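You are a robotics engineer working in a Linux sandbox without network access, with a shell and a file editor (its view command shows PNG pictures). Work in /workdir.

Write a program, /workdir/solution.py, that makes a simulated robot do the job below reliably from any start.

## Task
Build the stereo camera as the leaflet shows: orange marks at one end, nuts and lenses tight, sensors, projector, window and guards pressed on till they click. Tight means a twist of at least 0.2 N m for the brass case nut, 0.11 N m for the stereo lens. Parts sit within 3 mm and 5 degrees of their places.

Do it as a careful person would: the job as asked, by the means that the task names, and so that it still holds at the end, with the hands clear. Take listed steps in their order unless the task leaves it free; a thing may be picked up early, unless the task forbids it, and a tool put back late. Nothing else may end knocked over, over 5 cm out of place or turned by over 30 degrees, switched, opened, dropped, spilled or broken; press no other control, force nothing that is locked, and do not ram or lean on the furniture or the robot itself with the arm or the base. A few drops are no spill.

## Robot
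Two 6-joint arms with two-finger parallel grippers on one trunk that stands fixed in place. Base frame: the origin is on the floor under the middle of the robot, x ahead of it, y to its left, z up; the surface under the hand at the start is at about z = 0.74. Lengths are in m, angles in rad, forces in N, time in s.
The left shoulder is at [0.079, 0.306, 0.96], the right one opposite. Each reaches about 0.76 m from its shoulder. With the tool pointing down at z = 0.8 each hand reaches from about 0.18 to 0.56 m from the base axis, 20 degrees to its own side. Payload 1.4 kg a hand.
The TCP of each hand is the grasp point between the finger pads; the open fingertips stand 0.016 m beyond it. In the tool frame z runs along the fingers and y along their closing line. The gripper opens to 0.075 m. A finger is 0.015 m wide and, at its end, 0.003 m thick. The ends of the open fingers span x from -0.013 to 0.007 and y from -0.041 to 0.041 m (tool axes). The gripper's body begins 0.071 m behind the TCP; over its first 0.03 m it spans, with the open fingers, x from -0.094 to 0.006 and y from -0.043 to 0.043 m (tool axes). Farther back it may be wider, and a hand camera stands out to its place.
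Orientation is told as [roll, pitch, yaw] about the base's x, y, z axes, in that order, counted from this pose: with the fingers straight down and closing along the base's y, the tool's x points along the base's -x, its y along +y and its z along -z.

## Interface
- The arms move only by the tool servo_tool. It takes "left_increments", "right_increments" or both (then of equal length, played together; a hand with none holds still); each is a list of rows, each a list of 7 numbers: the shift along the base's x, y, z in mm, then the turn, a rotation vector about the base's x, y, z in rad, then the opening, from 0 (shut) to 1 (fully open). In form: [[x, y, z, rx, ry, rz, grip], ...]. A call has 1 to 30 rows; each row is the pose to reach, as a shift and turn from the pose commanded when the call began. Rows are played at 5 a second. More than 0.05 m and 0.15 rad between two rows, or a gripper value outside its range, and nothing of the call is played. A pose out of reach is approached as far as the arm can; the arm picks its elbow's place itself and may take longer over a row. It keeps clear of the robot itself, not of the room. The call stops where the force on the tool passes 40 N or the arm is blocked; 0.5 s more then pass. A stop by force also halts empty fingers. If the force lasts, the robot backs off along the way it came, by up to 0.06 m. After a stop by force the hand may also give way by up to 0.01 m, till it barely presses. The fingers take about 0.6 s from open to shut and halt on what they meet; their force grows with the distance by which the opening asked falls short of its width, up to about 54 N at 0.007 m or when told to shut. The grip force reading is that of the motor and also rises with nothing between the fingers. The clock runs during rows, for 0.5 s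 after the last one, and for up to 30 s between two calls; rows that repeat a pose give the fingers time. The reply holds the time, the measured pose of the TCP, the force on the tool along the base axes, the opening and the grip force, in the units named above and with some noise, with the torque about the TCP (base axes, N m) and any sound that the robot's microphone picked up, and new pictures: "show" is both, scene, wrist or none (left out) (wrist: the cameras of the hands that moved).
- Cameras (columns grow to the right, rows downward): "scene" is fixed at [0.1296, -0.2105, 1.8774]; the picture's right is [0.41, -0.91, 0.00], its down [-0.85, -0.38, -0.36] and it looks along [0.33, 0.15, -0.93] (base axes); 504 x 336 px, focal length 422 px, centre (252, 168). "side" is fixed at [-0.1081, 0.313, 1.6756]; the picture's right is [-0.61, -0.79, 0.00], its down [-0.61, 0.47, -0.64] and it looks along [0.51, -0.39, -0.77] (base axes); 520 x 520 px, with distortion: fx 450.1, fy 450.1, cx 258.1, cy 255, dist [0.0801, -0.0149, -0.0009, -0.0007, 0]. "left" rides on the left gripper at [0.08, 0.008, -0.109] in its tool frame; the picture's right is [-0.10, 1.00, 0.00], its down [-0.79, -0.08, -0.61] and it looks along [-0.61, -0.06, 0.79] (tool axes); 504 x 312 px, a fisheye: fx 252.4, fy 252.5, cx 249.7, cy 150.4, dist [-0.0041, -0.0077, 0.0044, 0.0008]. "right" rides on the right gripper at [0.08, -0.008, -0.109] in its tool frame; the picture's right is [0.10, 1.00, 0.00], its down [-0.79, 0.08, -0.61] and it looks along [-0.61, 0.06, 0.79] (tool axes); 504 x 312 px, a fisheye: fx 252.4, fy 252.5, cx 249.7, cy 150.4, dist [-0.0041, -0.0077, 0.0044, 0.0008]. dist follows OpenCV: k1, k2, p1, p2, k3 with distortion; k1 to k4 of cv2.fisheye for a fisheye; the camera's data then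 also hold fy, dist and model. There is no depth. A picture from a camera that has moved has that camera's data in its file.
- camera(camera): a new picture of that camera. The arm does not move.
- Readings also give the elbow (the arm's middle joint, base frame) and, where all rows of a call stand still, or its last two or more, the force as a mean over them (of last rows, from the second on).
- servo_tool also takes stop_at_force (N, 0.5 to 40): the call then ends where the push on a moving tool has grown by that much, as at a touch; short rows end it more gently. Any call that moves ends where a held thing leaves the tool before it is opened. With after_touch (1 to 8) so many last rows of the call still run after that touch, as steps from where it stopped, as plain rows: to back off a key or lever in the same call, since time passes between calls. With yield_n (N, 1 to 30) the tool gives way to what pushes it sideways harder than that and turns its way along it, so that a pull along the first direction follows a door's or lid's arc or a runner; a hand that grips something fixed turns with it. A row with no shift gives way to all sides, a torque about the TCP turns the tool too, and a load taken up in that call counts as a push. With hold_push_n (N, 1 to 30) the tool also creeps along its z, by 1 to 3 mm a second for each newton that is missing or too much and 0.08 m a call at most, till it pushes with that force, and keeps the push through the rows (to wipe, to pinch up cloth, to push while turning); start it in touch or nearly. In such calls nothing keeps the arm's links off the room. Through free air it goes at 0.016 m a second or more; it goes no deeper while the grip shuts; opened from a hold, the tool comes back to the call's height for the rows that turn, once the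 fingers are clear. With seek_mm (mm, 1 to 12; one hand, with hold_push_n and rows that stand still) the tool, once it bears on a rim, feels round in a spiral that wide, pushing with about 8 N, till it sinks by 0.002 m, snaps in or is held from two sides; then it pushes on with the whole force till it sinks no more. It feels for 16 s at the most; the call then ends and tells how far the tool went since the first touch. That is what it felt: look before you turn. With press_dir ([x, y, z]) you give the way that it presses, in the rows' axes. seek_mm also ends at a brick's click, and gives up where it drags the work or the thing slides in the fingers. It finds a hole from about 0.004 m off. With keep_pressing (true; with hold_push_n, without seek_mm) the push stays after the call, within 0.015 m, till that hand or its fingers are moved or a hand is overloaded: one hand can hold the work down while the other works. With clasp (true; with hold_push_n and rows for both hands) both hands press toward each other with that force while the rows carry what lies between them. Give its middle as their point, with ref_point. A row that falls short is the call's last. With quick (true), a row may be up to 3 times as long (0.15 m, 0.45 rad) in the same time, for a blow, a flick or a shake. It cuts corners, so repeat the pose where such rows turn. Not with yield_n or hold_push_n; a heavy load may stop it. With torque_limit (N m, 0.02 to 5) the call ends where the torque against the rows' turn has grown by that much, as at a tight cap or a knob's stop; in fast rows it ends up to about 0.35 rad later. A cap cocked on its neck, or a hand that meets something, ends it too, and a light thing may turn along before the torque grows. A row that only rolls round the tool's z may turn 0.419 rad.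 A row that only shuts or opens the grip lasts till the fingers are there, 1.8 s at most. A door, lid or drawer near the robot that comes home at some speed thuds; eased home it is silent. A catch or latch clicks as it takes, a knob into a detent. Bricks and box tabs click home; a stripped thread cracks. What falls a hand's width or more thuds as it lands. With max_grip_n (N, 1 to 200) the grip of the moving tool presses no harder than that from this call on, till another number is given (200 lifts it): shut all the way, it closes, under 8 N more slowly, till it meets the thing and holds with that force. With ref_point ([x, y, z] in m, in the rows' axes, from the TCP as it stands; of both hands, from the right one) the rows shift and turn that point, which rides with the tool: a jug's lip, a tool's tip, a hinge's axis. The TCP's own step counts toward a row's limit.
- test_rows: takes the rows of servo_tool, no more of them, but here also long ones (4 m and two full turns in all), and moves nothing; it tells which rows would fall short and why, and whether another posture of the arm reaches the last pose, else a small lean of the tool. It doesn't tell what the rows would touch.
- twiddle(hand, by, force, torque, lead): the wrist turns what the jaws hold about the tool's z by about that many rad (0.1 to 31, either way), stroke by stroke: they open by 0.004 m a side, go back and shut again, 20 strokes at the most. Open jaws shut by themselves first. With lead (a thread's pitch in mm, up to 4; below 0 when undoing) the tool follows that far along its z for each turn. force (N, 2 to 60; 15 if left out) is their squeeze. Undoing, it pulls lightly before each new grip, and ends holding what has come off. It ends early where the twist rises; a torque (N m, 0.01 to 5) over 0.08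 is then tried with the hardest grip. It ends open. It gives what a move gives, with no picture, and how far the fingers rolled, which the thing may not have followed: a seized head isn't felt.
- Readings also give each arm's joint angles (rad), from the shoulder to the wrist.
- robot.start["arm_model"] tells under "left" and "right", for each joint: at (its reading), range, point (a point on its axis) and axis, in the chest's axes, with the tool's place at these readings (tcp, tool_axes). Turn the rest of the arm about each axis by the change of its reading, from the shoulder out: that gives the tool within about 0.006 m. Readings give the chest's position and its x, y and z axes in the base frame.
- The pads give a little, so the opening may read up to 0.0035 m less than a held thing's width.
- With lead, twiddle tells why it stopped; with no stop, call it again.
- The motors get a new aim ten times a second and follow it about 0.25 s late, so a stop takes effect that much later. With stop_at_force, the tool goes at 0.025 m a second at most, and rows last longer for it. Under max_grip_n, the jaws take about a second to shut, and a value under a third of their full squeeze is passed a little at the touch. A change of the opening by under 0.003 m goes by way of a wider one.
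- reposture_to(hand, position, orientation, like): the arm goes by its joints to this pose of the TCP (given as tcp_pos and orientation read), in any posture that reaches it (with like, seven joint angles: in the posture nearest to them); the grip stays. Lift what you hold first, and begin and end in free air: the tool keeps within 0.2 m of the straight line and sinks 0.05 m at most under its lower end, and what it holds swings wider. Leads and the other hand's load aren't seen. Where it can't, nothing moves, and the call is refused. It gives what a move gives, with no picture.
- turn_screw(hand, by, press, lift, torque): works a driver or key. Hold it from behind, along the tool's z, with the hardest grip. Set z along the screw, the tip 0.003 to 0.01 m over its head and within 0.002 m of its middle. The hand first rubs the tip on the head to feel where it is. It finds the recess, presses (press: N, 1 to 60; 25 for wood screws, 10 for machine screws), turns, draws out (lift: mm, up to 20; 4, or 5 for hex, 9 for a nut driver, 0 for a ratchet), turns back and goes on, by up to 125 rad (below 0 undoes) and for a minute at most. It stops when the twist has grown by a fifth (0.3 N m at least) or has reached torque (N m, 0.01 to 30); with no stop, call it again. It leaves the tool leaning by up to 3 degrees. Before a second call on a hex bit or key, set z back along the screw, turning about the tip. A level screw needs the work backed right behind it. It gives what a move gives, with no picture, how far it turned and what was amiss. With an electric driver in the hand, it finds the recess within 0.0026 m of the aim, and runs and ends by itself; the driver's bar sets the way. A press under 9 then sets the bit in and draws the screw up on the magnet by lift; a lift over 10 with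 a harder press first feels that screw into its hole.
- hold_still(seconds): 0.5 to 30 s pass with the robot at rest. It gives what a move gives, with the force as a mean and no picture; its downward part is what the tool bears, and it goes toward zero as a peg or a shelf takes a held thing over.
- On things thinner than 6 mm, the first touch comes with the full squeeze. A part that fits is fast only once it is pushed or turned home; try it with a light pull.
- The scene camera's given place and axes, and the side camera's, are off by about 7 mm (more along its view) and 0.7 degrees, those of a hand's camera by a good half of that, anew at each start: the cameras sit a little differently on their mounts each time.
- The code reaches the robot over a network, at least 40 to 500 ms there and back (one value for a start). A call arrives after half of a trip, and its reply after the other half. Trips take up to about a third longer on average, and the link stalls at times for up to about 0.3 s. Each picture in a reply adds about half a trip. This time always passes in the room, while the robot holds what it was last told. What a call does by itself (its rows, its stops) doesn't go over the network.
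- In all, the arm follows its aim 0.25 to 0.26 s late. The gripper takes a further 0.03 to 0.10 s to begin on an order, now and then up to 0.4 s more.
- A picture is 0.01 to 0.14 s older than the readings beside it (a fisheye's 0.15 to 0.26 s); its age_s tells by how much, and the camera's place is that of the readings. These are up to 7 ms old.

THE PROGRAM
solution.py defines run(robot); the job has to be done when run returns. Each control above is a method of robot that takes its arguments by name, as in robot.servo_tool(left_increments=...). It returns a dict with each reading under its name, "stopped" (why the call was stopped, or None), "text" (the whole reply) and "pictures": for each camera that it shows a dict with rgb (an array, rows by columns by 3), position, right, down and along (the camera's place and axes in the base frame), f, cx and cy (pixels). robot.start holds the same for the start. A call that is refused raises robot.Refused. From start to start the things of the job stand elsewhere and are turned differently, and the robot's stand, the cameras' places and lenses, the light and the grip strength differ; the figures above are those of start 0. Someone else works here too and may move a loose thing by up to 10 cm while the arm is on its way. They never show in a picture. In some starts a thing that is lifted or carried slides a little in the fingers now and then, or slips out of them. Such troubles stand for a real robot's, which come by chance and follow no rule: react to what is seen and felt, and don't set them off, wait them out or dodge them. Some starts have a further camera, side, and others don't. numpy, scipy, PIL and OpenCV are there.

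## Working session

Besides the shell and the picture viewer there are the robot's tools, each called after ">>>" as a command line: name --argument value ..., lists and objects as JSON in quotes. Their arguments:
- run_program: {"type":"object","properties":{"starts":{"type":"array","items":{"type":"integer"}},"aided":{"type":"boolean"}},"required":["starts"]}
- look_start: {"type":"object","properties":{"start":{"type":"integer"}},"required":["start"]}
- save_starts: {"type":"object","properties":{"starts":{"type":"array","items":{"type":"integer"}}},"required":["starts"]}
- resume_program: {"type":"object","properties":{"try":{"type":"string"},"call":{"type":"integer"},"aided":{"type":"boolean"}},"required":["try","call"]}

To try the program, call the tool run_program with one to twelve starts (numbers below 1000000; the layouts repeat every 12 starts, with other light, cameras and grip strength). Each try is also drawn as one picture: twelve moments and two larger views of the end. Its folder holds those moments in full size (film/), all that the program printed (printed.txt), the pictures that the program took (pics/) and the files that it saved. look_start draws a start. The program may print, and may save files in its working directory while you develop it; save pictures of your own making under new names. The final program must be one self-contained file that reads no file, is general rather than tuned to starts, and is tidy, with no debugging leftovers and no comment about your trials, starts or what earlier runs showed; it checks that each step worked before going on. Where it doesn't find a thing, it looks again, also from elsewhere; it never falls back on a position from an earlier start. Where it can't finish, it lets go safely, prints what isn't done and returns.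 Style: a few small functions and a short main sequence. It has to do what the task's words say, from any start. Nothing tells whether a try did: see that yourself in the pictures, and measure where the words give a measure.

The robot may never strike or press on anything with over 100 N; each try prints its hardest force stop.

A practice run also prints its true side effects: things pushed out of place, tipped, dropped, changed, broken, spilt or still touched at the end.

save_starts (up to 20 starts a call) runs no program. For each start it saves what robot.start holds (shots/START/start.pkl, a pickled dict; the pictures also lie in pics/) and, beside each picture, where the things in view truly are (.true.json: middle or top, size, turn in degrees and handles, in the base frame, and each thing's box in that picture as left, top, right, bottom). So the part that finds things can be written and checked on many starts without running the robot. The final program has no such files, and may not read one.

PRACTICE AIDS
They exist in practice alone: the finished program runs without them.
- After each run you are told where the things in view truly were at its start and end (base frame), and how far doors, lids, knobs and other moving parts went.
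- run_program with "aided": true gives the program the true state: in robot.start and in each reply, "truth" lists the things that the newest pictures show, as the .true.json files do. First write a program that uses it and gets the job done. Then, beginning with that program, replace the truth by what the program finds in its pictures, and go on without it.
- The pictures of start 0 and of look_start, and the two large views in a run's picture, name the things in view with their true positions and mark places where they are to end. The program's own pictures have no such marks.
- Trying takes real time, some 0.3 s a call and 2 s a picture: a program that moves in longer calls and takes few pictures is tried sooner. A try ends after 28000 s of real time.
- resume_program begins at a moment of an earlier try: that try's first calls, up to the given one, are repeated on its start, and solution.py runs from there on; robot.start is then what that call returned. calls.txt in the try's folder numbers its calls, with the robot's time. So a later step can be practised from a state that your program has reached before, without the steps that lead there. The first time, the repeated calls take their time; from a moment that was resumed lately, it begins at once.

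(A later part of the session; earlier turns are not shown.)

```bash
cd /workdir; cat dev/src/a_*.py dev/src/b_*.py dev/src/c_*.py
```

```text
"""Builds the stereo camera of the leaflet with two soft arms, guided by their hand cameras."""
import collections
import contextlib
import itertools
import math
import re

import cv2
import numpy as np
from scipy.linalg import block_diag
from scipy.spatial.transform import Rotation

MM = 0.001
TABLE_Z = 0.74
SIDE = {"left": 1, "right": -1}
UP = np.array([0.0, 0.0, 1.0])
FULL_OPENING = 0.075


class Trouble(Exception):
    """Something didn't work out; another try may mend it."""


class Moved(Trouble):
    """Things don't lie as they were believed to."""


class Slipped(Trouble):
    """A held part has left the fingers."""


# ---------------------------------------------------------------- poses

def rotation(vector):
    return cv2.Rodrigues(np.asarray(vector, float))[0]


def rotation_vector(R):
    return Rotation.from_matrix(R).as_rotvec()


def pose(R, position):
    T = np.eye(4)
    T[:3, :3], T[:3, 3] = R, position
    return T


def upright(position, yaw=0.0):
    return pose(rotation(UP * yaw), position)


def shifted(T, shift):
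    T = T.copy()
    T[..., :3, 3] += shift
    return T


def inverse(T):
    return pose(T[:3, :3].T, -T[:3, :3].T @ T[:3, 3])


def apply(T, points):
    return np.asarray(points) @ T[:3, :3].T + T[:3, 3]


def twist(step):
    return pose(rotation(step[3:]), step[:3])


def untwist(T):
    return np.r_[T[:3, 3], rotation_vector(T[:3, :3])]


def adjoint(T):
    """Carries a small motion (shift, turn) from T's own frame to the outer one."""
    R = T[:3, :3]
    return np.block([[R, np.cross(T[:3, 3], R.T).T], [np.zeros((3, 3)), R]])


def yaw_of(T):
    return math.atan2(T[1, 0], T[0, 0])


def lean_of(T):
    return math.acos(np.clip(T[2, 2], -1, 1))


def wrapped(angle, period=2 * math.pi):
    return (angle + period / 2) % period - period / 2


def difference(A, B):
    """The shift and turn, in the base's axes, that lead from pose A to pose B."""
    return np.r_[B[:3, 3] - A[:3, 3], rotation_vector(B[:3, :3] @ A[:3, :3].T)]


def stepped(T, step):
    return pose(rotation(step[3:]) @ T[:3, :3], T[:3, 3] + step[:3])


def slid(T, toward):
    """The pose that comes nearest to another by sliding and turning on the level."""
    return stepped(T, difference(T, toward) * [1, 1, 0, 0, 0, 1])


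def tool_pose(position, yaw, tilt):
    """Fingers down, then tilted away from the hand camera about their level closing line."""
    yaw, tilt = np.broadcast_arrays(yaw, tilt)
    c, s, ct, st = np.cos(yaw), np.sin(yaw), np.cos(tilt), np.sin(tilt)
    T = np.zeros(yaw.shape + (4, 4))
    T[..., :3, 0] = np.stack([-c * ct, -s * ct, -st], -1)
    T[..., :3, 1] = np.stack([-s, c, 0 * c], -1)
    T[..., :3, 2] = np.stack([c * st, s * st, -ct], -1)
    T[..., 3, 3] = 1
    return shifted(T, position)


# ---------------------------------------------------------------- the arms' kinematics

JOINT_LOW = np.array([-2.56, -1.51, 0.33, -1.51, 0.06, -2.03])
JOINT_HIGH = np.array([3.0, 2.04, 3.03, 1.51, 3.08, 2.03])
JOINT_MARGIN = np.array([0.1, 0.1, 0, 0.16, 0.1, 0.1])  # by this much a joint may meet its end before it reads so
JOINT_HOME = np.array([0, 0, 1, 1, 1, 0]) * math.pi / 2
JOINT_POINTS = np.array([[0, 0, 0], [20, 0, 0], [20, 0, 264], [265, 0, 324], [265, 0, 250], [265, 0, 250]]) * MM
UPPER_ARM, FOREARM, STRAIGHT_ELBOW = 0.264, math.hypot(0.245, 0.06), math.atan2(0.06, 0.245)
TOOL_DOWN = np.diag([-1.0, 1.0, -1.0])


def shoulder(hand):
    return np.array([0.06, 0.3 * SIDE[hand], 0.96])


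def bearing(hand, position):
    """The direction in which the arm reaches out to a position."""
    offset = position - shoulder(hand)
    return math.atan2(offset[1], offset[0])


def forward(hand, joints):
    """The tool's pose, and the small motion that each joint gives it."""
    side = SIDE[hand]
    axes = np.array([[0, 0, -side], [0, 1, 0], [0, 1, 0], [0, 1, 0], [side, 0, 0], [0, 0, side]], float)
    T, points, turned_axes = upright(shoulder(hand)), [], []
    for point, axis, angle in zip(JOINT_POINTS, axes, joints - JOINT_HOME):
        points.append(apply(T, point))
        turned_axes.append(T[:3, :3] @ axis)
        R = rotation(axis * angle)
        T = T @ pose(R, point - R @ point)
    return T @ pose(TOOL_DOWN, [0.221, 0, 0.0837]), np.hstack([np.cross(points, turned_axes), turned_axes]).T


def backward(hand, T):
    """Joint angles for one or many tool poses; the elbow is straight where they lie too far."""
    side, x, z = SIDE[hand], T[..., :3, 0], T[..., :3, 2]
    wrist = T[..., :3, 3] - 0.1663 * z - 0.044 * x - shoulder(hand)
    swing = np.arctan2(wrist[..., 1], wrist[..., 0])
    c, s = np.cos(swing), np.sin(swing)
    tilt = np.arctan2(z[..., 0] * c + z[..., 1] * s, -z[..., 2])
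    out = wrist[..., 0] * c + wrist[..., 1] * s - 0.02 - 0.074 * np.sin(tilt)
    up = wrist[..., 2] + 0.074 * np.cos(tilt)
    cosine = (out ** 2 + up ** 2 - UPPER_ARM ** 2 - FOREARM ** 2) / (2 * UPPER_ARM * FOREARM)
    bend = np.arccos(np.clip(cosine, -1, 1))
    lift = np.arctan2(out, up) - np.arctan2(FOREARM * np.sin(bend), UPPER_ARM + FOREARM * np.cos(bend))
    elbow = bend + STRAIGHT_ELBOW
    sway = math.pi / 2 + side * np.arcsin(np.clip(z[..., 1] * c - z[..., 0] * s, -1, 1))
    sway_axis = np.stack([c * np.cos(tilt), s * np.cos(tilt), np.sin(tilt)], -1)
    roll = side * np.arctan2((np.cross(sway_axis, x) * z).sum(-1), -(sway_axis * x).sum(-1))
    return np.stack([-side * swing, lift, elbow, math.pi - tilt - lift - elbow, sway, roll], -1)


# ---------------------------------------------------------------- what the things look like

TABLE_GREY, BEIGE, BLACK, LILAC = (165, 165, 165), (215, 212, 200), (45, 45, 48), (135, 135, 165)
ORANGE, GREEN, BLUE, RED = (225, 110, 50), (45, 110, 60), (20, 70, 140), (205, 40, 35)
GOLD, CREAM, STEEL, WHITE = (200, 160, 55), (205, 198, 175), (180, 180, 180), (200, 200, 195)
STUD_X, LENS_X, SINK_X = 116, 62, 30


def box(x, y, half_x, half_y, bottom, top, colour, edges="tbs"):
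    """Sizes in mm; edges names those worth looking for: top, bottom, sides."""
    return False, (x, y, half_x, half_y, bottom, top), colour, edges


def cylinder(x, radius, bottom, top, colour, edges="tbs"):
    return True, (x, 0, radius, radius, bottom, top), colour, edges


def disc(x, radius, height, colour):
    return cylinder(x, radius, height, height + 0.05, colour, "t")


class Model:
    """A thing as upright boxes and cylinders, with the origin in the middle of its foot."""

    def __init__(self, *shapes):
        rounds, sizes, colours, self.edge_kinds = zip(*shapes)
        self.round, self.colour = np.array(rounds), np.array(colours, float)
        self.middle, self.half, self.heights = np.split(np.array(sizes) * MM, 3, axis=1)
        self.extent = (np.abs(self.middle) + self.half).max(0)
        self.height = self.heights.max()
        self.radius = math.hypot(*self.extent, self.height / 2)
        self.rims = [self._rim(i) for i in range(len(shapes))]
        self.outline = np.array([[*point, z] for (rim, _), heights in zip(self.rims, self.heights) for point in rim[::4] for z in heights])
        levels = [MM] if self.extent[0] > 0.1 else [MM, self.height]
        self.footprint = np.array(list(itertools.product(*(np.linspace(-e, e, int(e / 0.006) + 2) for e in self.extent), levels)))

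    def middle_at(self, T):
        return apply(T, UP * self.height / 2)

    def resting(self, quarters, yaw=0.0):
        """Its pose over the origin when it stands (0), lies on its side (1) or is upside down (2)."""
        R = rotation(UP * yaw) @ rotation([0, quarters * math.pi / 2, 0])
        return pose(R, UP * (self.extent[0] if quarters == 1 else self.height / 2) - R @ UP * self.height / 2)

    def _rim(self, i):
        half = self.half[i]
        if self.round[i]:
            angles = np.linspace(0, 2 * math.pi, max(16, int(half[0] * 4700)), endpoint=False)
            c, s = np.cos(angles), np.sin(angles)
            return self.middle[i] + half * np.c_[c, s], np.c_[-s, c]
        points, directions = [], []
        for along, sign in itertools.product(np.eye(2), (-1, 1)):
            length = half @ along
            steps = np.linspace(-1, 1, int(np.clip(length / MM, 3, 60))) * max(length - 1.5 * MM, length / 2)
            points.append(self.middle[i] + np.outer(steps, along) + sign * half * (1 - along))
            directions.append(np.tile(along, (len(steps), 1)))
        return np.vstack(points), np.vstack(directions)

    def _posts(self, i, eye):
        if not self.round[i]:
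            return self.middle[i] + self.half[i] * np.array([[1, 1], [1, -1], [-1, 1], [-1, -1]])
        x, y = eye[:2] - self.middle[i]
        angles = math.atan2(y, x) + np.array([1, -1]) * math.acos(min(1, self.half[i, 0] / math.hypot(x, y, 1e-9)))
        return self.middle[i] + self.half[i] * np.c_[np.cos(angles), np.sin(angles)]

    def edges(self, eye):
        """Points on the edges, the edges' directions and the shapes that they belong to."""
        rows = []
        for i, (kinds, (bottom, top), (rim, along)) in enumerate(zip(self.edge_kinds, self.heights, self.rims)):
            ones = np.ones(len(rim))
            rows += [np.c_[rim, z * ones, along, 0 * ones, i * ones] for k, z in (("t", top), ("b", bottom)) if k in kinds]
            if "s" in kinds:
                levels = np.linspace(bottom, top, max(2, int((top - bottom) * 750)) + 2)[1:-1]
                rows.append([[*post, z, *UP, i] for post in self._posts(i, eye) for z in levels])
        rows = np.vstack(rows)
        return rows[:, :3], rows[:, 3:6], rows[:, 6].astype(int)

    def cast(self, eye, rays):
        """For each ray the depth (9 for a miss), the shape, whether on its side, and the colour hit."""
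        rays = np.where(np.abs(rays) < 1e-9, 1e-9, rays)
        low, high = ((z - eye[2]) / rays[:, 2:] for z in self.heights.T)
        offset = self.middle - eye[:2]
        (mid_x, span_x), (mid_y, span_y) = (
            (offset[:, k] / rays[:, k, None], self.half[:, k] / np.abs(rays[:, k, None])) for k in (0, 1))
        flat, toward = (rays[:, :2] ** 2).sum(1, keepdims=True), rays[:, :2] @ offset.T
        square = toward ** 2 - flat * ((offset ** 2).sum(1) - self.half[:, 0] ** 2)
        root = np.sqrt(np.maximum(square, 0))
        enter = np.where(self.round, np.where(square > 0, (toward - root) / flat, 9), np.maximum(mid_x - span_x, mid_y - span_y))
        leave = np.where(self.round, (toward + root) / flat, np.minimum(mid_x + span_x, mid_y + span_y))
        depth = np.maximum(enter, np.minimum(low, high))
        depth = np.where((depth > 0) & (depth <= np.minimum(leave, np.maximum(low, high))), depth, 9)
        first = np.arange(len(rays)), depth.argmin(1)
        hit = depth[first] < 9
        on_side = hit & (enter[first] == depth[first])
        colour = np.where(hit[:, None], self.colour[first[1]] * np.where(on_side, 0.7, 1)[:, None], TABLE_GREY)
        return depth[first], np.where(hit, first[1], -1), on_side, colour

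    def distance(self, points):
        """How far points lie from the thing; below zero inside it."""
        offset = np.abs(points[..., None, :2] - self.middle)
        beside = np.where(self.round, np.hypot(offset[..., 0], offset[..., 1]) - self.half[:, 0], (offset - self.half).max(-1))
        z = points[..., None, 2]
        return np.maximum(beside, np.maximum(z - self.heights[:, 1], self.heights[:, 0] - z)).min(-1)


ENDS = (-1, 1)
LONG_KINDS = ("plate", "shell", "board")
CORNERS = list(itertools.product(ENDS, ENDS))
MODELS = {
    "plate": Model(
        box(0, 0, 153.6, 39.5, 0, 6, BEIGE, "t"), box(0, 0, 132, 28, 6.4, 14.3, BLACK),
        box(0, 0, 94.8, 13.75, 14.3, 17.3, LILAC, "t"), box(-105.1, 0, 6.75, 23.8, 14.3, 14.5, ORANGE, "t"),
        *[cylinder(e * STUD_X, 6.6, 14.3, 17.1, STEEL, "t") for e in ENDS],
        *[cylinder(e * STUD_X, 3, 17.1, 60, (130, 130, 130), "s") for e in ENDS],
        *[box(e * 123.5, f * 32.3, 9, 3.3, 6, 12.2, BEIGE, "t") for e, f in CORNERS],
        *[box(e * 136.4, f * 26, 3.3, 9.6, 6, 12.2, BEIGE, "t") for e, f in CORNERS]),
    "board": Model(
        box(0, 0, 125, 22, 0.8, 2, GREEN, "tb"), box(-102.8, 0, 6.4, 22, 2, 2.1, ORANGE, "t"),
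        *[box(x, 0, half, half, 2, 7.3, CREAM, "t") for x, half in ((0, 7.6), (-LENS_X, 5.6), (LENS_X, 5.6))],
        *[box(e * SINK_X, 0, 7.8, 14, 2, 18, (125, 125, 128), "s") for e in ENDS]),
    "shell": Model(
        box(0, 0, 132, 28, 1, 30.5, BLUE), box(-96.5, 0, 6.4, 24.7, 30.5, 30.7, ORANGE, "t"),
        *[cylinder(e * LENS_X, 17.4, 30.5, 38, STEEL, "t") for e in ENDS],
        *[disc(e * LENS_X, 12.9, 38, (50, 60, 80)) for e in ENDS]),
    "sensor": Model(
        box(0, 0, 13.8, 13.8, 0, 14.5, BLACK), box(0, 0, 8.9, 8.9, 14.5, 16.1, GOLD, "t"),
        box(0, 0, 6.5, 6.5, 16.1, 16.2, (70, 135, 140), "t")),
    "projector": Model(cylinder(0, 14.3, 0, 16.1, RED), cylinder(0, 8.2, 16.1, 18.7, RED, "t"), disc(0, 5.9, 19.1, (60, 60, 60))),
    "spacer": Model(cylinder(0, 6.9, 0, 20.9, WHITE), disc(0, 3.6, 20.9, (70, 68, 60))),
    "nut": Model(cylinder(0, 11.8, 5.3, 14.7, GOLD), cylinder(0, 8.3, 0, 5.3, GOLD, "bs"), disc(0, 3.2, 14.7, (90, 65, 15))),
    "window": Model(cylinder(0, 14, 4.8, 16, BLACK), cylinder(0, 8.7, 0, 4.8, BLACK, "bs"), disc(0, 13, 16.8, (130, 90, 95))),
    "lens": Model(cylinder(0, 15, 5.7, 39, BLACK), cylinder(0, 11.5, 0, 5.7, (110, 110, 110), "bs"), disc(0, 13.8, 39.5, (95, 95, 105))),
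    "guard": Model(
        cylinder(0, 21, 0, 45.2, (200, 200, 200), "bs"), cylinder(0, 21, 45.2, 47.9, (55, 55, 55), "tb"),
        disc(0, 14.5, 48.1, (100, 100, 100))),
}

# One finger's outline in the tool frame, y counted from its pad: down the outer side, round the tip, up the inner side.
FINGER = np.array([
    [6.6, 16.5, -32.8], [6.7, 10.2, -17.7], [6.6, 7.5, -10.7], [6.6, 4.7, 5.4], [6.8, 2.6, 16], [6, 0, 16],
    [-4.1, 0, 15.8], [-15.1, 0, 4.4], [-24.9, 0.5, -6.5], [-44.6, 1.8, -28.3]]) * MM
PAD = np.array([-2.5, 0, 10]) * MM  # where the pads bear
FINGER_ROOT = np.array([[-90, 2, -71], [6.6, 0, -75], [6.6, 30, -75], [6.6, 29, -58]]) * MM


def on_both_fingers(points, opening):
    one = points + [0, opening / 2, 0]
    return np.stack([one, one * [1, -1, 1]])


# ---------------------------------------------------------------- pictures

# Edge points of a model, their pixels and normals, the colour step across them, and whether that may be reversed.
Edges = collections.namedtuple("Edges", "points pixels normals contrast either_way")


class Picture:
    """One picture with its lens, and a mask of where the hand's own fingers are in the way."""

    def __init__(self, data, camera):
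        self.rgb, self.camera, self.lens = data["rgb"], camera, data.get("dist")
        self.fisheye = data.get("model") == "fisheye"
        self.focal, self.centre = np.array([data["f"], data.get("fy", data["f"])]), np.array([data["cx"], data["cy"]])
        self.light = cv2.GaussianBlur((self.rgb / np.float32(160)) ** 2, (0, 0), 0.6)
        self.hidden = np.zeros(self.rgb.shape[:2], np.uint8)

    def _spread(self, value):
        """The lens's radial distortion at an angle (fisheye) or a radius."""
        k, square = self.lens, value ** 2
        if k is None:
            return 1.0
        return 1 + square * (k[0] + square * (k[1] + square * (k[2] + square * k[3] if self.fisheye else k[4])))

    def project(self, points):
        """Pixels of points that are given in the camera's frame."""
        radius = np.hypot(points[..., :1], points[..., 1:2]) + 1e-12
        angle = np.arctan2(radius, points[..., 2:])
        value = angle if self.fisheye else np.tan(np.minimum(angle, 1.0))
        return points[..., :2] / radius * value * self._spread(value) * self.focal + self.centre

    def rays(self, pixels):
        flat = (np.asarray(pixels, float) - self.centre) / self.focal
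        value = radius = np.linalg.norm(flat, axis=-1, keepdims=True) + 1e-12
        for _ in range(5):
            value = radius / self._spread(value)
        angle = value if self.fisheye else np.arctan(value)
        return np.concatenate([flat / radius * np.sin(angle), np.cos(angle)], -1)

    def hide_fingers(self, opening):
        tool = inverse(self.camera.local)
        for outline in on_both_fingers(np.vstack([FINGER, FINGER_ROOT]), opening):
            ring = np.linspace(outline, np.roll(outline, 1, 0), 6).reshape(-1, 3)
            cv2.fillConvexPoly(self.hidden, cv2.convexHull(self.project(apply(tool, ring)).round().astype(np.int32)), 1)
        self.hidden[235:, 130:370] = 1
        self.hidden = cv2.dilate(self.hidden, np.ones((5, 5)))

    def shows(self, pixels):
        rows, columns = self.hidden.shape
        x, y = pixels.round().astype(int).T
        inside = (x > 3) & (x < columns - 4) & (y > 3) & (y < rows - 4)
        return inside & (self.hidden[y * inside, x * inside] == 0)

    def normals(self, T, points, directions):
        pixels = self.project(apply(T, points))
        along = self.project(apply(T, points + directions * 1e-4)) - pixels
        return pixels, along[:, ::-1] * [-1, 1] / (np.linalg.norm(along, axis=1, keepdims=True) + 1e-12)

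    def sensitivity(self, T, points):
        """The points' pixels, and how these move with a small motion of the thing at T."""
        pixels = self.project(apply(T, points))
        return pixels, np.stack([self.project(apply(T @ twist(e * 1e-5), points)) - pixels for e in np.eye(6)], -1) / 1e-5

    def find_edges(self, edges, reach):
        """Along each normal, the offset and strength of the nearest step of the expected colour."""
        steps = np.arange(-reach - 1, reach + 1.01, 0.5)
        places = (edges.pixels[:, None] + steps[:, None] * edges.normals[:, None]).astype(np.float32)
        profile = cv2.remap(self.light, places, None, cv2.INTER_CUBIC, borderMode=cv2.BORDER_REPLICATE)
        profile = 80 * (profile * edges.contrast[:, None] / np.sqrt(np.abs(profile.mean((1, 2), keepdims=True)) + 0.02)).sum(2)
        slope, steps = profile[:, 2:] - profile[:, :-2], steps[2:-2]
        slope[edges.either_way] = np.abs(slope[edges.either_way])
        before, here, after = slope[:, :-2], slope[:, 1:-1], slope[:, 2:]
        merit = np.where((here >= before) & (here > after) & (here > 4), np.sqrt(np.abs(here)) * np.exp(-(steps / reach) ** 2), 0)
        best = np.arange(len(merit)), merit.argmax(1)
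        fraction = (before - after)[best] / np.minimum((before - 2 * here + after)[best], -1e-6)
        return steps[best[1]] + np.clip(fraction / 4, -0.5, 0.5), here[best] * (merit[best] > 0)

    def search(self, edges, reach, turns):
        """The edges' pixels after the shift and turn that lay them best on the picture."""
        _, pixels, normals, contrast, either_way = edges
        smooth = cv2.GaussianBlur(self.rgb.astype(np.float32), (0, 0), 1.2)
        gradient = np.stack([cv2.Sobel(smooth, -1, 1, 0, scale=1 / 8), cv2.Sobel(smooth, -1, 0, 1, scale=1 / 8)], 2)
        gradient[self.hidden > 0] = 0
        some = np.linspace(0, len(pixels) - 1, min(len(pixels), 200)).astype(int)
        grid = np.arange(-reach, reach + 0.1, 2)
        shifts, middle = np.stack(np.meshgrid(grid, grid), -1).reshape(-1, 1, 2), pixels.mean(0)
        best_score, best = -1, pixels
        for turn in turns:
            R = rotation(UP * turn)[:2, :2]
            turned, across = (pixels - middle) @ R.T + middle, normals[some] @ R.T
            x, y = np.moveaxis((turned[some] + shifts).round().astype(int).clip(0, np.array(smooth.shape[1::-1]) - 1), -1, 0)
            gx, gy = np.einsum("snkc,nc->ksn", gradient[y, x], contrast[some].astype(np.float32))
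            edge = gx * across[:, 0] + gy * across[:, 1]
            edge = np.maximum(np.where(either_way[some], np.abs(edge), edge) - np.abs(gx * across[:, 1] - gy * across[:, 0]), 0)
            scores = (edge / (edge + 6)).mean(1)
            if scores.max() > best_score:
                best_score, best = scores.max(), turned + shifts[scores.argmax()]
        return best


def visible_edges(picture, model, T, others):
    """The model's edges that show with some contrast when it is at T in the camera's frame."""
    eye = inverse(T)[:3, 3]
    points, directions, owners = model.edges(eye)
    pixels, normals = picture.normals(T, points, directions)
    points, directions, pixels, normals, owners = (a[picture.shows(pixels)] for a in (points, directions, pixels, normals, owners))
    rays = picture.rays(pixels + np.array([-0.15, 0.15, -1.6, 1.6])[:, None, None] * normals).reshape(-1, 3) @ T[:3, :3]
    depth, shape, on_side, colour = model.cast(eye, rays)
    for other, relative in others:
        other_depth, _, _, other_colour = other.cast(apply(relative, eye), rays @ relative[:3, :3].T)
        nearer = other_depth < depth
        depth[nearer], shape[nearer], on_side[nearer], colour[nearer] = other_depth[nearer], -1, False, other_colour[nearer]
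    depth, shape, on_side, colour = (a.reshape(4, len(points), *a.shape[1:]) for a in (depth, shape, on_side, colour))
    step = colour[1] - colour[0]
    size = np.linalg.norm(step, axis=1)
    keep = ((size > 30) & (shape[:2] == owners).any(0)
            & (depth[:2].min(0) > np.linalg.norm(points - eye, axis=1) - 2 * MM - 4 * MM * directions[:, 2])
            & (np.linalg.norm(colour[2:] - colour[:2], axis=2).max(0) < 0.45 * size))
    hue = step[keep] - 0.5 * step[keep].mean(1, keepdims=True)
    return Edges(points[keep], pixels[keep], normals[keep], hue / np.linalg.norm(hue, axis=1, keepdims=True), size[keep] < 100)


def finger_edges(picture, opening, T):
    """The same for the two dark fingers of the hand that carries the camera."""
    counts = [10, 10, 8, 8, 3, 4, 6, 8, 10]
    outline = np.vstack([np.linspace(a, b, n + 2)[1:-1] for a, b, n in zip(FINGER, FINGER[1:], counts)])
    directions = on_both_fingers(np.repeat(np.diff(FINGER, axis=0), counts, 0), 0) * [[[1]], [[-1]]]
    points = on_both_fingers(outline, opening).reshape(-1, 3)
    pixels, normals = picture.normals(T, points, directions.reshape(-1, 3))
    return Edges(points, pixels, normals, np.full(points.shape, 3 ** -0.5), np.zeros(len(points), bool))


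class Match:
    """Lays a thing's edges on a picture, starting from an expected pose in the camera with this covariance."""

    def __init__(self, picture, edges_at, expected, covariance):
        self.picture, self.edges_at, self.expected, self.prior = picture, edges_at, expected, np.linalg.inv(covariance)
        self.T, self.count, self.score = expected, 0, 0.0
        edges = edges_at(expected)
        self.in_view = len(edges.points)
        if self.in_view < 12:
            return
        motion = picture.sensitivity(expected, edges.points)[1]
        self.doubt, twisting = (np.sqrt(np.einsum("nki,ij,nkj->n", m, covariance, m).mean()) for m in (motion, motion - motion.mean(0)))
        if self.doubt > 2.5:
            self._seek(edges, self.doubt, twisting)
        for reach in (4, 3, 2, 1.5, 1.5)[0 if self.doubt > 2.5 else 1:]:
            self._snap(reach)
        if self.doubt > 2.5 and self.score < 0.85 and self.in_view > 150:
            first = vars(self).copy()
            if self.doubt > 4 and self.count > 100:
                self._seek(edges_at(self.T), max(self.doubt, 10), twisting)
            for reach in (8, 6, 4, 3, 2, 1.5, 1.5):
                self._snap(reach)
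            if self.count < 1.15 * first["count"] or self.score < first["score"] + 0.08:
                vars(self).update(first)

    def _solve(self, motion, misses, weights):
        self.information, pull = (motion.T * weights) @ motion, (motion.T * weights) @ misses
        step = np.linalg.solve(self.information + self.prior, pull - self.prior @ untwist(inverse(self.expected) @ self.T))
        self.T, self.pull = self.T @ twist(step), pull - self.information @ step

    def _seek(self, edges, doubt, twisting):
        size = edges.pixels.std(0)
        turn = min(0.1, 1.5 * twisting / np.linalg.norm(size))
        turns = np.linspace(-turn, turn, 1 + 2 * min(3, int(turn * size.max() / 1.5))) * (turn * size.max() > 1.5)
        targets = self.picture.search(edges, min(2 * round(doubt + 1), 40), turns)
        for _ in range(2):
            pixels, motion = self.picture.sensitivity(self.T, edges.points)
            self._solve(motion.reshape(-1, 6), (targets - pixels).ravel(), 2 / len(pixels))

    def _snap(self, reach):
        edges = self.edges_at(self.T)
        points, pixels, normals = edges[:3]
        if len(points) < 12:
            self.count, self.score = 0, 0.0
            return
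        offsets, strength = self.picture.find_edges(edges, reach)
        targets = pixels + offsets[:, None] * normals
        for _ in range(3):
            pixels, motion = self.picture.sensitivity(self.T, points)
            misses = ((targets - pixels) * normals).sum(1)
            weights = 4 * strength / (strength + 10) / (1 + (misses / (0.3 * reach)) ** 2) ** (1 if reach > 2 else 2)
            self._solve((motion * normals[:, :, None]).sum(1), misses, weights)
        self.pixels, self.agrees = pixels, (strength > 0) & (np.abs(misses) < 0.8)
        self.points = points[self.agrees]
        self.count, self.score = self.agrees.sum(), self.agrees.mean()
```

```bash
cd /workdir; cp -r dev/src dev/src_v7; cat dev/src/d_*.py dev/src/e_arm.py
```

```text
# ---------------------------------------------------------------- what is believed, and how surely

def spread(shift, turn, frame=np.eye(4)):
    """The covariance of a pose, from deviations in mm and mrad along and about the axes of a frame."""
    root = adjoint(frame) * np.r_[np.broadcast_to(shift, 3), np.broadcast_to(turn, 3)] * MM
    return root @ root.T


def on_table(shift, turn, T):
    """The same for a thing that can only slide and turn on the table."""
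    return spread([shift, shift, 0.05], [0.2, 0.2, turn], pose(T[:3, :3].T, np.zeros(3)))


class Belief:
    """One Kalman filter over the arms' errors and the poses of the cameras and things."""

    def __init__(self):
        self.members, self.covariance = [], np.zeros((0, 0))

    def add(self, member, doubt):
        size = len(self.covariance)
        self.members.append(member)
        self.covariance = block_diag(self.covariance, doubt)
        return np.arange(size, len(self.covariance))

    def remove(self, member):
        self.members.remove(member)
        self.covariance = np.delete(np.delete(self.covariance, member.span, 0), member.span, 1)
        for other in self.members:
            other.span = other.span - len(member.span) * (other.span > member.span[0])

    def loosen(self, span, doubt):
        self.covariance[np.ix_(span, span)] += doubt

    def rewrite(self, span, rows):
        """Makes these errors the given linear function of all errors."""
        self.covariance[span] = rows @ self.covariance
        self.covariance[:, span] = self.covariance @ rows.T

    def reset(self, span, doubt):
        self.rewrite(span, np.zeros((len(span), len(self.covariance))))
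        self.loosen(span, doubt)

    def learn(self, rows, information, evidence):
        """Takes in a measurement of rows @ errors, given in information form."""
        linked = self.covariance @ rows.T
        gain = linked @ np.linalg.inv(np.eye(len(rows)) + information @ rows @ linked)
        self.covariance -= gain @ information @ linked.T
        self.covariance = (self.covariance + self.covariance.T) / 2
        for member in self.members:
            member.correct(gain[member.span] @ evidence)

    def rows(self, frame):
        """How the errors move a frame, as a small motion in the base frame."""
        rows = np.zeros((6, len(self.covariance)))
        while frame is not None:
            rows[:, frame.span] = frame.sensitivity()
            frame = frame.parent
        return rows

    def relative_rows(self, frame, seen_from):
        return adjoint(inverse(frame.pose)) @ (self.rows(frame) - self.rows(seen_from))


class Thing:
    """A frame that stands on the table (no parent) or rides on a hand or on another thing."""

    def __init__(self, belief, kind, parent, local, doubt):
        self.belief, self.kind, self.model, self.parent, self.local = belief, kind, MODELS.get(kind), parent, local
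        self.span, self.fast, self.looks = belief.add(self, doubt), kind == "plate", 0

    @property
    def pose(self):
        return self.local if self.parent is None else self.parent.pose @ self.local

    @property
    def position(self):
        return self.pose[:3, 3]

    @property
    def quarters(self):
        """By how many quarter turns the thing has fallen over."""
        return round(lean_of(self.pose) / (math.pi / 2))

    @property
    def slack(self):
        """How the thing may have moved unnoticed: nudged on the table, slid between the pads, or not down on its seat."""
        if self.fast or not self.model:
            return spread(0, 0)
        if self.parent is None:
            return on_table(3, 30, self.pose)
        if isinstance(self.parent, Linkage):
            return self.in_pads(0.5, 60) + spread([0, 0, 4], 0, pose(self.pose[:3, :3].T, np.zeros(3)))
        return spread([2, 2, 3], 2 / max(self.model.radius, 0.03))

    def in_pads(self, shift, turn):
        """The covariance of a held thing that slides and turns between the pads. Only long things are seen to turn."""
        turns = [8, turn, 8] if self.kind in LONG_KINDS else 3
        return spread([shift, 0.2, shift], turns, inverse(self.local) @ upright(PAD))

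    def sensitivity(self):
        return adjoint(self.pose)

    def correct(self, error):
        self.local = self.local @ twist(error)

    def loosen(self, doubt):
        self.belief.loosen(self.span, doubt)

    def put(self, parent, local, doubt):
        """Forgets where the thing was."""
        self.belief.reset(self.span, doubt)
        self.parent, self.local, self.looks = parent, local, 0

    def hand_to(self, parent):
        """From now on the thing rides on this parent, from where it is."""
        self.belief.rewrite(self.span, self.belief.relative_rows(self, parent))
        self.parent, self.local = parent, self.pose if parent is None else inverse(parent.pose) @ self.pose


class Linkage:
    """Where an arm's tool truly is. Each joint has an offset, sag, backlash, give under load and a drifting rest,
    and the whole arm sits a little twisted on its shoulder."""

    parent = None
    USUAL_POSTURE = np.array([0, 1.2, 1.0, 0.7, 1.57, 0])
    DRIFT = spread(0.7, 2.5)

    def __init__(self, belief, hand, joints):
        self.belief, self.hand, self.joints = belief, hand, joints
        self.span, self.last_way, self.strain = belief.add(self, np.zeros((36, 36))), np.zeros(6), np.zeros(6)
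        self.unlearn()

    def unlearn(self):
        self.errors = np.outer([0, 0, 0, -0.06, 0, 0], np.ones(6))
        self.belief.reset(self.span, block_diag(spread([20, 30, 30], 45), spread([2, 5, 5], 6), spread([2, 1, 1], 2),
                                                spread(40, 40), self.DRIFT, spread(10, 20)))
        self.correct(np.zeros(36))

    def _factors(self, joints, strain):
        return 1, joints - self.USUAL_POSTURE, self.last_way, strain, 1

    def _joint_error(self, joints, strain=0):
        return sum(error * factor for error, factor in zip(self.errors, self._factors(joints, strain)))

    def correct(self, error):
        self.errors = self.errors + error.reshape(6, 6)
        mount = upright(shoulder(self.hand))
        self.base = mount @ twist(self.errors[5]) @ inverse(mount)
        tool, self.motions = forward(self.hand, self.joints + self._joint_error(self.joints, self.strain))
        self.pose = self.base @ tool

    def sensitivity(self):
        motions = adjoint(self.base) @ self.motions
        return np.hstack([motions * factor for factor in self._factors(self.joints, self.strain)]
                         + [adjoint(self.base @ upright(shoulder(self.hand)))])

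    def read(self, joints, strain):
        change, self.joints, self.strain = joints - self.joints, joints, strain
        self.last_way = np.clip(self.last_way + change / 0.004, -1, 1)
        kept, span = math.exp(-np.linalg.norm(change) / 0.6), self.span[24:30]
        self.belief.rewrite(span, kept * np.eye(len(self.belief.covariance))[span])
        self.belief.loosen(span, self.DRIFT * (1 - kept ** 2))
        self.errors[4] *= kept
        self.correct(np.zeros(36))

    def doubt(self):
        self.belief.loosen(self.span[24:30], 16 * self.DRIFT)

    def joints_for(self, T):
        """The readings at which the tool truly has one or many poses."""
        joints = backward(self.hand, inverse(self.base) @ T)
        return joints - self._joint_error(joints)


def overlap(camera, a, b):
    """Whether two things may cover each other in the camera's view."""
    views = [t.model.middle_at(t.pose) - camera.position for t in (a, b)]
    distances = np.linalg.norm(views, axis=1)
    widths = np.arcsin(np.minimum(1, np.array([a.model.radius, b.model.radius]) / distances))
    return math.acos(np.clip(views[0] @ views[1] / distances.prod(), -1, 1)) < widths.sum()


def picture_bias(match, factor):
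    """Covariance of the error that blur and an imperfect model leave in a fitted pose; the factor is for its depth and turn."""
    middle, sizes = match.points.mean(0), 3 * match.points.std(0) + MM
    eye = inverse(match.T)[:3, 3] - middle
    pixel = np.linalg.norm(eye) / match.picture.focal[0]
    turns = 0.3 * factor * pixel / np.maximum(np.roll(sizes, 1), np.roll(sizes, 2))
    covariance = np.diag(np.r_[np.full(3, 0.2 * pixel), turns] ** 2)
    covariance[:3, :3] += np.outer(eye, eye) * turns.min() ** 2
    return adjoint(upright(middle)) @ covariance @ adjoint(upright(middle)).T


def believe(match, thing, bias=None):
    """Takes a match in. Where it is too far off for the belief, the thing is taken to have moved within its slack."""
    belief, camera = thing.belief, match.picture.camera
    rows, miss = belief.relative_rows(thing, camera), untwist(inverse(thing.pose) @ camera.pose @ match.T)

    def weighed(factor):
        error = (picture_bias(match, factor) if bias is None else bias) + np.eye(6) * (0.05 * np.linalg.norm(miss[:3])) ** 2
        damping = np.linalg.inv(np.eye(6) + match.information @ error)
        return damping @ match.information, damping @ (match.pull + match.information @ miss)

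    in_hand = thing.parent is camera.parent and thing.kind not in LONG_KINDS  # its picture, and so its error, is always the same
    information, evidence = weighed(3 if in_hand else 1)
    expected = rows @ belief.covariance @ rows.T + 1e-12 * np.eye(6)
    unmoved, moved = (evidence @ np.linalg.solve(np.linalg.inv(doubt) + information, evidence) for doubt in (expected, expected + thing.slack))
    thing.looks += 1
    if moved - unmoved > 20:
        thing.loosen(thing.slack)
        thing.looks = 1
    belief.learn(rows, *weighed(3 * thing.looks if in_hand else 1))


def recognise(picture, thing, things):
    """Looks for a thing where it is believed to be, and learns from it. Returns how well it shows, or None if it is out of view."""
    belief, world = thing.belief, thing.pose
    T, rows = inverse(picture.camera.pose) @ world, belief.relative_rows(thing, picture.camera)
    others = [(other.model, inverse(other.pose) @ world) for other in things
              if other is not thing and overlap(picture.camera, thing, other)]

    def matched(slack):
        covariance = 3 * rows @ belief.covariance @ rows.T + spread(0.3, 2) + slack
        return Match(picture, lambda at: visible_edges(picture, thing.model, at, others), T, covariance)

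    match = matched(thing.slack)
    if match.in_view < 20:
        return None
    if thing.parent is picture.camera.parent:
        unmoved = matched(0)
        match = match if match.score > max(0.7, unmoved.score + 0.1) and match.count > 1.15 * unmoved.count else unmoved
    if match.score < (0.72 if thing.fast and match.doubt > 4 else 0.55) or match.count < 18:
        return 0
    believe(match, thing)
    return match.score


# ---------------------------------------------------------------- moving an arm

STIFFNESS = np.array([80, 80, 80, 10, 10, 10])  # of the joints, N m per rad
FRICTION = np.array([3, 8, 8, 8, 5, 5]) * MM  # how far each joint may rest off its command, rad
SWAYING_ELBOW = 0.6  # with its elbow straighter than this, an arm sways for seconds
WEIGHTS = {"shell": 3.0, "board": 0.5}


def read_pose(reply, hand):
    R = Rotation.from_euler("xyz", reply[hand + "_orientation"]).as_matrix()
    return pose(R @ TOOL_DOWN, reply[hand + "_tcp_pos"])


def read_joints(reply, hand):
    fine = backward(hand, read_pose(reply, hand))
    coarse = np.delete(reply[hand + "_joint angles"], 2)
    return fine if np.abs(fine - coarse).max() < 0.01 else coarse


def camera_pose(data):
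    U, _, V = np.linalg.svd(np.array([data["right"], data["down"], data["along"]], float).T)
    return pose(U @ V, data["position"])


def straight(A, B, shift=0.03, turn=0.12):
    """Poses from just after A to B, no farther apart than the given shift and turn."""
    step = difference(A, B)
    count = math.ceil(max(np.linalg.norm(step[:3]) / shift, np.linalg.norm(step[3:]) / turn, 1))
    return [stepped(A, step * k / count) for k in range(1, count + 1)]


def downward(point, force):
    """A downward force at a point, as force and moment about the base's origin."""
    return np.r_[-force * UP, np.cross(point, -force * UP)]


def stance_of(hand, T):
    """A tool pose as x, y, z, yaw and tilt."""
    reach = bearing(hand, T[:3, 3])
    yaw = reach + wrapped(math.atan2(-T[0, 1], T[1, 1]) - reach)
    return np.r_[T[:3, 3], yaw, math.atan2(T[0, 2] * math.cos(yaw) + T[1, 2] * math.sin(yaw), -T[2, 2])]


def pose_of(stance):
    return tool_pose(stance[..., :3], stance[..., 3], stance[..., 4])


class Arm(Linkage):
    """An arm with its hand camera. Poses are true ones unless they are called commands."""

    def __init__(self, robot, belief, hand):
        super().__init__(belief, hand, read_joints(robot.start, hand))
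        self.robot, self.opening, self.held, self.held_width = robot, FULL_OPENING, None, 0.0
        self.adrift = self.calibrated = self.clicked = False
        self.mishaps = []
        self.command = read_pose(robot.start, hand)
        self.take(robot.start)
        mount = inverse(self.reading) @ camera_pose(robot.start["pictures"][hand])
        self.camera = Thing(belief, "camera", self, mount, spread([2.5, 2.5, 5], 5))
        self.fingers = Thing(belief, "fingers", self, np.eye(4), spread(0, 0))

    def take(self, reply):
        hand, self.reply = self.hand, reply
        self.reading, self.width = read_pose(reply, hand), reply[hand + "_gripper_width"]
        self.torque = reply[hand + "_wrist_torque"][2]
        joints = read_joints(reply, hand)
        self.lag = backward(hand, self.command) - joints
        self.read(joints, self.lag - np.clip(self.lag, -FRICTION, FRICTION))

    def command_for(self, T, push=0.0, torque=0.0):
        """The command that holds the tool and its load at T, pushing down and twisting about the vertical."""
        joints, load = self.joints_for(T), downward(apply(T, PAD), push) + np.r_[0, 0, 0, torque * UP]
        if self.held:
            load -= downward((T @ self.held.local)[:3, 3], WEIGHTS.get(self.held.kind, 0.25))
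        return forward(self.hand, joints + load @ forward(self.hand, joints)[1] / STIFFNESS)[0]

    def play(self, commands, look=False, **options):
        """Plays commands, kept within the joints' ranges, and goes no further after a stop."""
        rows = [self.command]
        for command in commands:
            command = forward(self.hand, np.clip(backward(self.hand, command), JOINT_LOW, JOINT_HIGH))[0]
            rows += straight(rows[-1], command, 0.045, 0.42 if options.get("quick") else 0.14)
        if look and backward(self.hand, np.array(rows))[:, 2].min() < SWAYING_ELBOW:
            rows += rows[-1:] * 12
        for first in range(1, len(rows), 30):
            steps = [difference(self.command, row) * [1000, 1000, 1000, 1, 1, 1] for row in rows[first:first + 30]]
            reply = self.robot.servo_tool(
                **{self.hand + "_increments": [[*step.tolist(), self.opening / FULL_OPENING] for step in steps]},
                show="wrist" if look and first + 30 >= len(rows) else "none", **options)
            cut_short = bool(reply["stopped"]) or "out of reach" in reply["text"]
            self.command = read_pose(reply, self.hand) if cut_short else rows[first:first + 30][-1]
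            self.take(reply)
            self.adrift |= cut_short
            for sound in re.findall("snap|pop", reply.get("heard") or ""):
                self.clicked = sound == "snap"
            if self.held and self.width < self.held_width - 5 * MM:
                kind, self.held = self.held.kind, None
                raise Slipped(f"the {kind} slipped out of the fingers")
            if cut_short:
                break

    def find_command(self):
        """After a stop the command is known only roughly. Shaken free of friction, the arm shows where it is."""
        joints = backward(self.hand, self.command)
        self.play([forward(self.hand, joints + size * FRICTION)[0] for size in np.repeat([-2, 1.5, -1, 0.5, 0], 2)])
        self.command, self.adrift = self.command_for(self.pose), False

    def follow(self, poses, rest=0, push=0.0, **options):
        commands = [self.command_for(T, push) for T in poses]
        self.play(commands + commands[-1:] * rest, **options)

    def glide(self, T, speed=0.1, rest=0, push=0.0, **options):
        goal = self.command_for(T, push)
        self.play(straight(self.command, goal, speed / 5) + [goal] * rest, **options)

    def nudge(self, step, speed=0.05, rest=1, **options):
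        """Changes the command by a step, so that how far the soft joints lag behind it doesn't matter."""
        goal = stepped(self.command, step)
        self.play(straight(self.command, goal, speed / 5) + [goal] * rest, **options)

    def settle(self, goal, tolerance, tries=4, points=PAD[None]):
        """Edges up to a pose until these points of the tool are, sideways, within the tolerance of their places."""
        for _ in range(tries):
            misses = apply(goal(), points) - apply(self.pose, points)
            caught = np.linalg.norm(difference(self.command_for(self.pose), self.command)[:3]) > 0.015
            if caught or np.abs(misses * [1, 1, 0.3]).max() < tolerance:
                break
            self.nudge(np.r_[misses.mean(0) * [0.7, 0.7, 0.3], difference(self.pose, goal())[3:] * [0.3, 0.3, 0.6]])

    def hold(self, thing, taking, leaving):
        """The jaws have closed on a thing and squared it up. By its symmetry, it counts as held in the leaving way."""
        pad = upright(PAD)
        slide = untwist(inverse(self.pose @ pad) @ thing.pose @ taking @ pad) * [1, 0, 1, 0, 1, 0]
        thing.put(self, pad @ twist(slide) @ inverse(leaving @ pad), 0)
        thing.loosen(thing.in_pads(1, 25))
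        self.held, self.held_width = thing, self.width

    def set_opening(self, opening, rest=1, **options):
        self.opening = float(np.clip(opening, 0, FULL_OPENING))
        self.play([self.command] * rest, **options)

    def picture(self):
        shots = self.reply.get("pictures") or {}
        data = shots[self.hand] if self.hand in shots else self.robot.camera(camera=self.hand)["pictures"][self.hand]
        return Picture(data, self.camera)

    def calibrate_camera(self):
        """Finds how the camera sits on its mount from where the open fingers show."""
        picture, rows = self.picture(), self.belief.relative_rows(self.fingers, self.camera)
        match = Match(picture, lambda T: finger_edges(picture, self.width, T), inverse(self.camera.local),
                      2 * rows @ self.belief.covariance @ rows.T)
        self.calibrated = match.score > 0.7
        if self.calibrated:
            believe(match, self.fingers, spread(0.1, 1))
```

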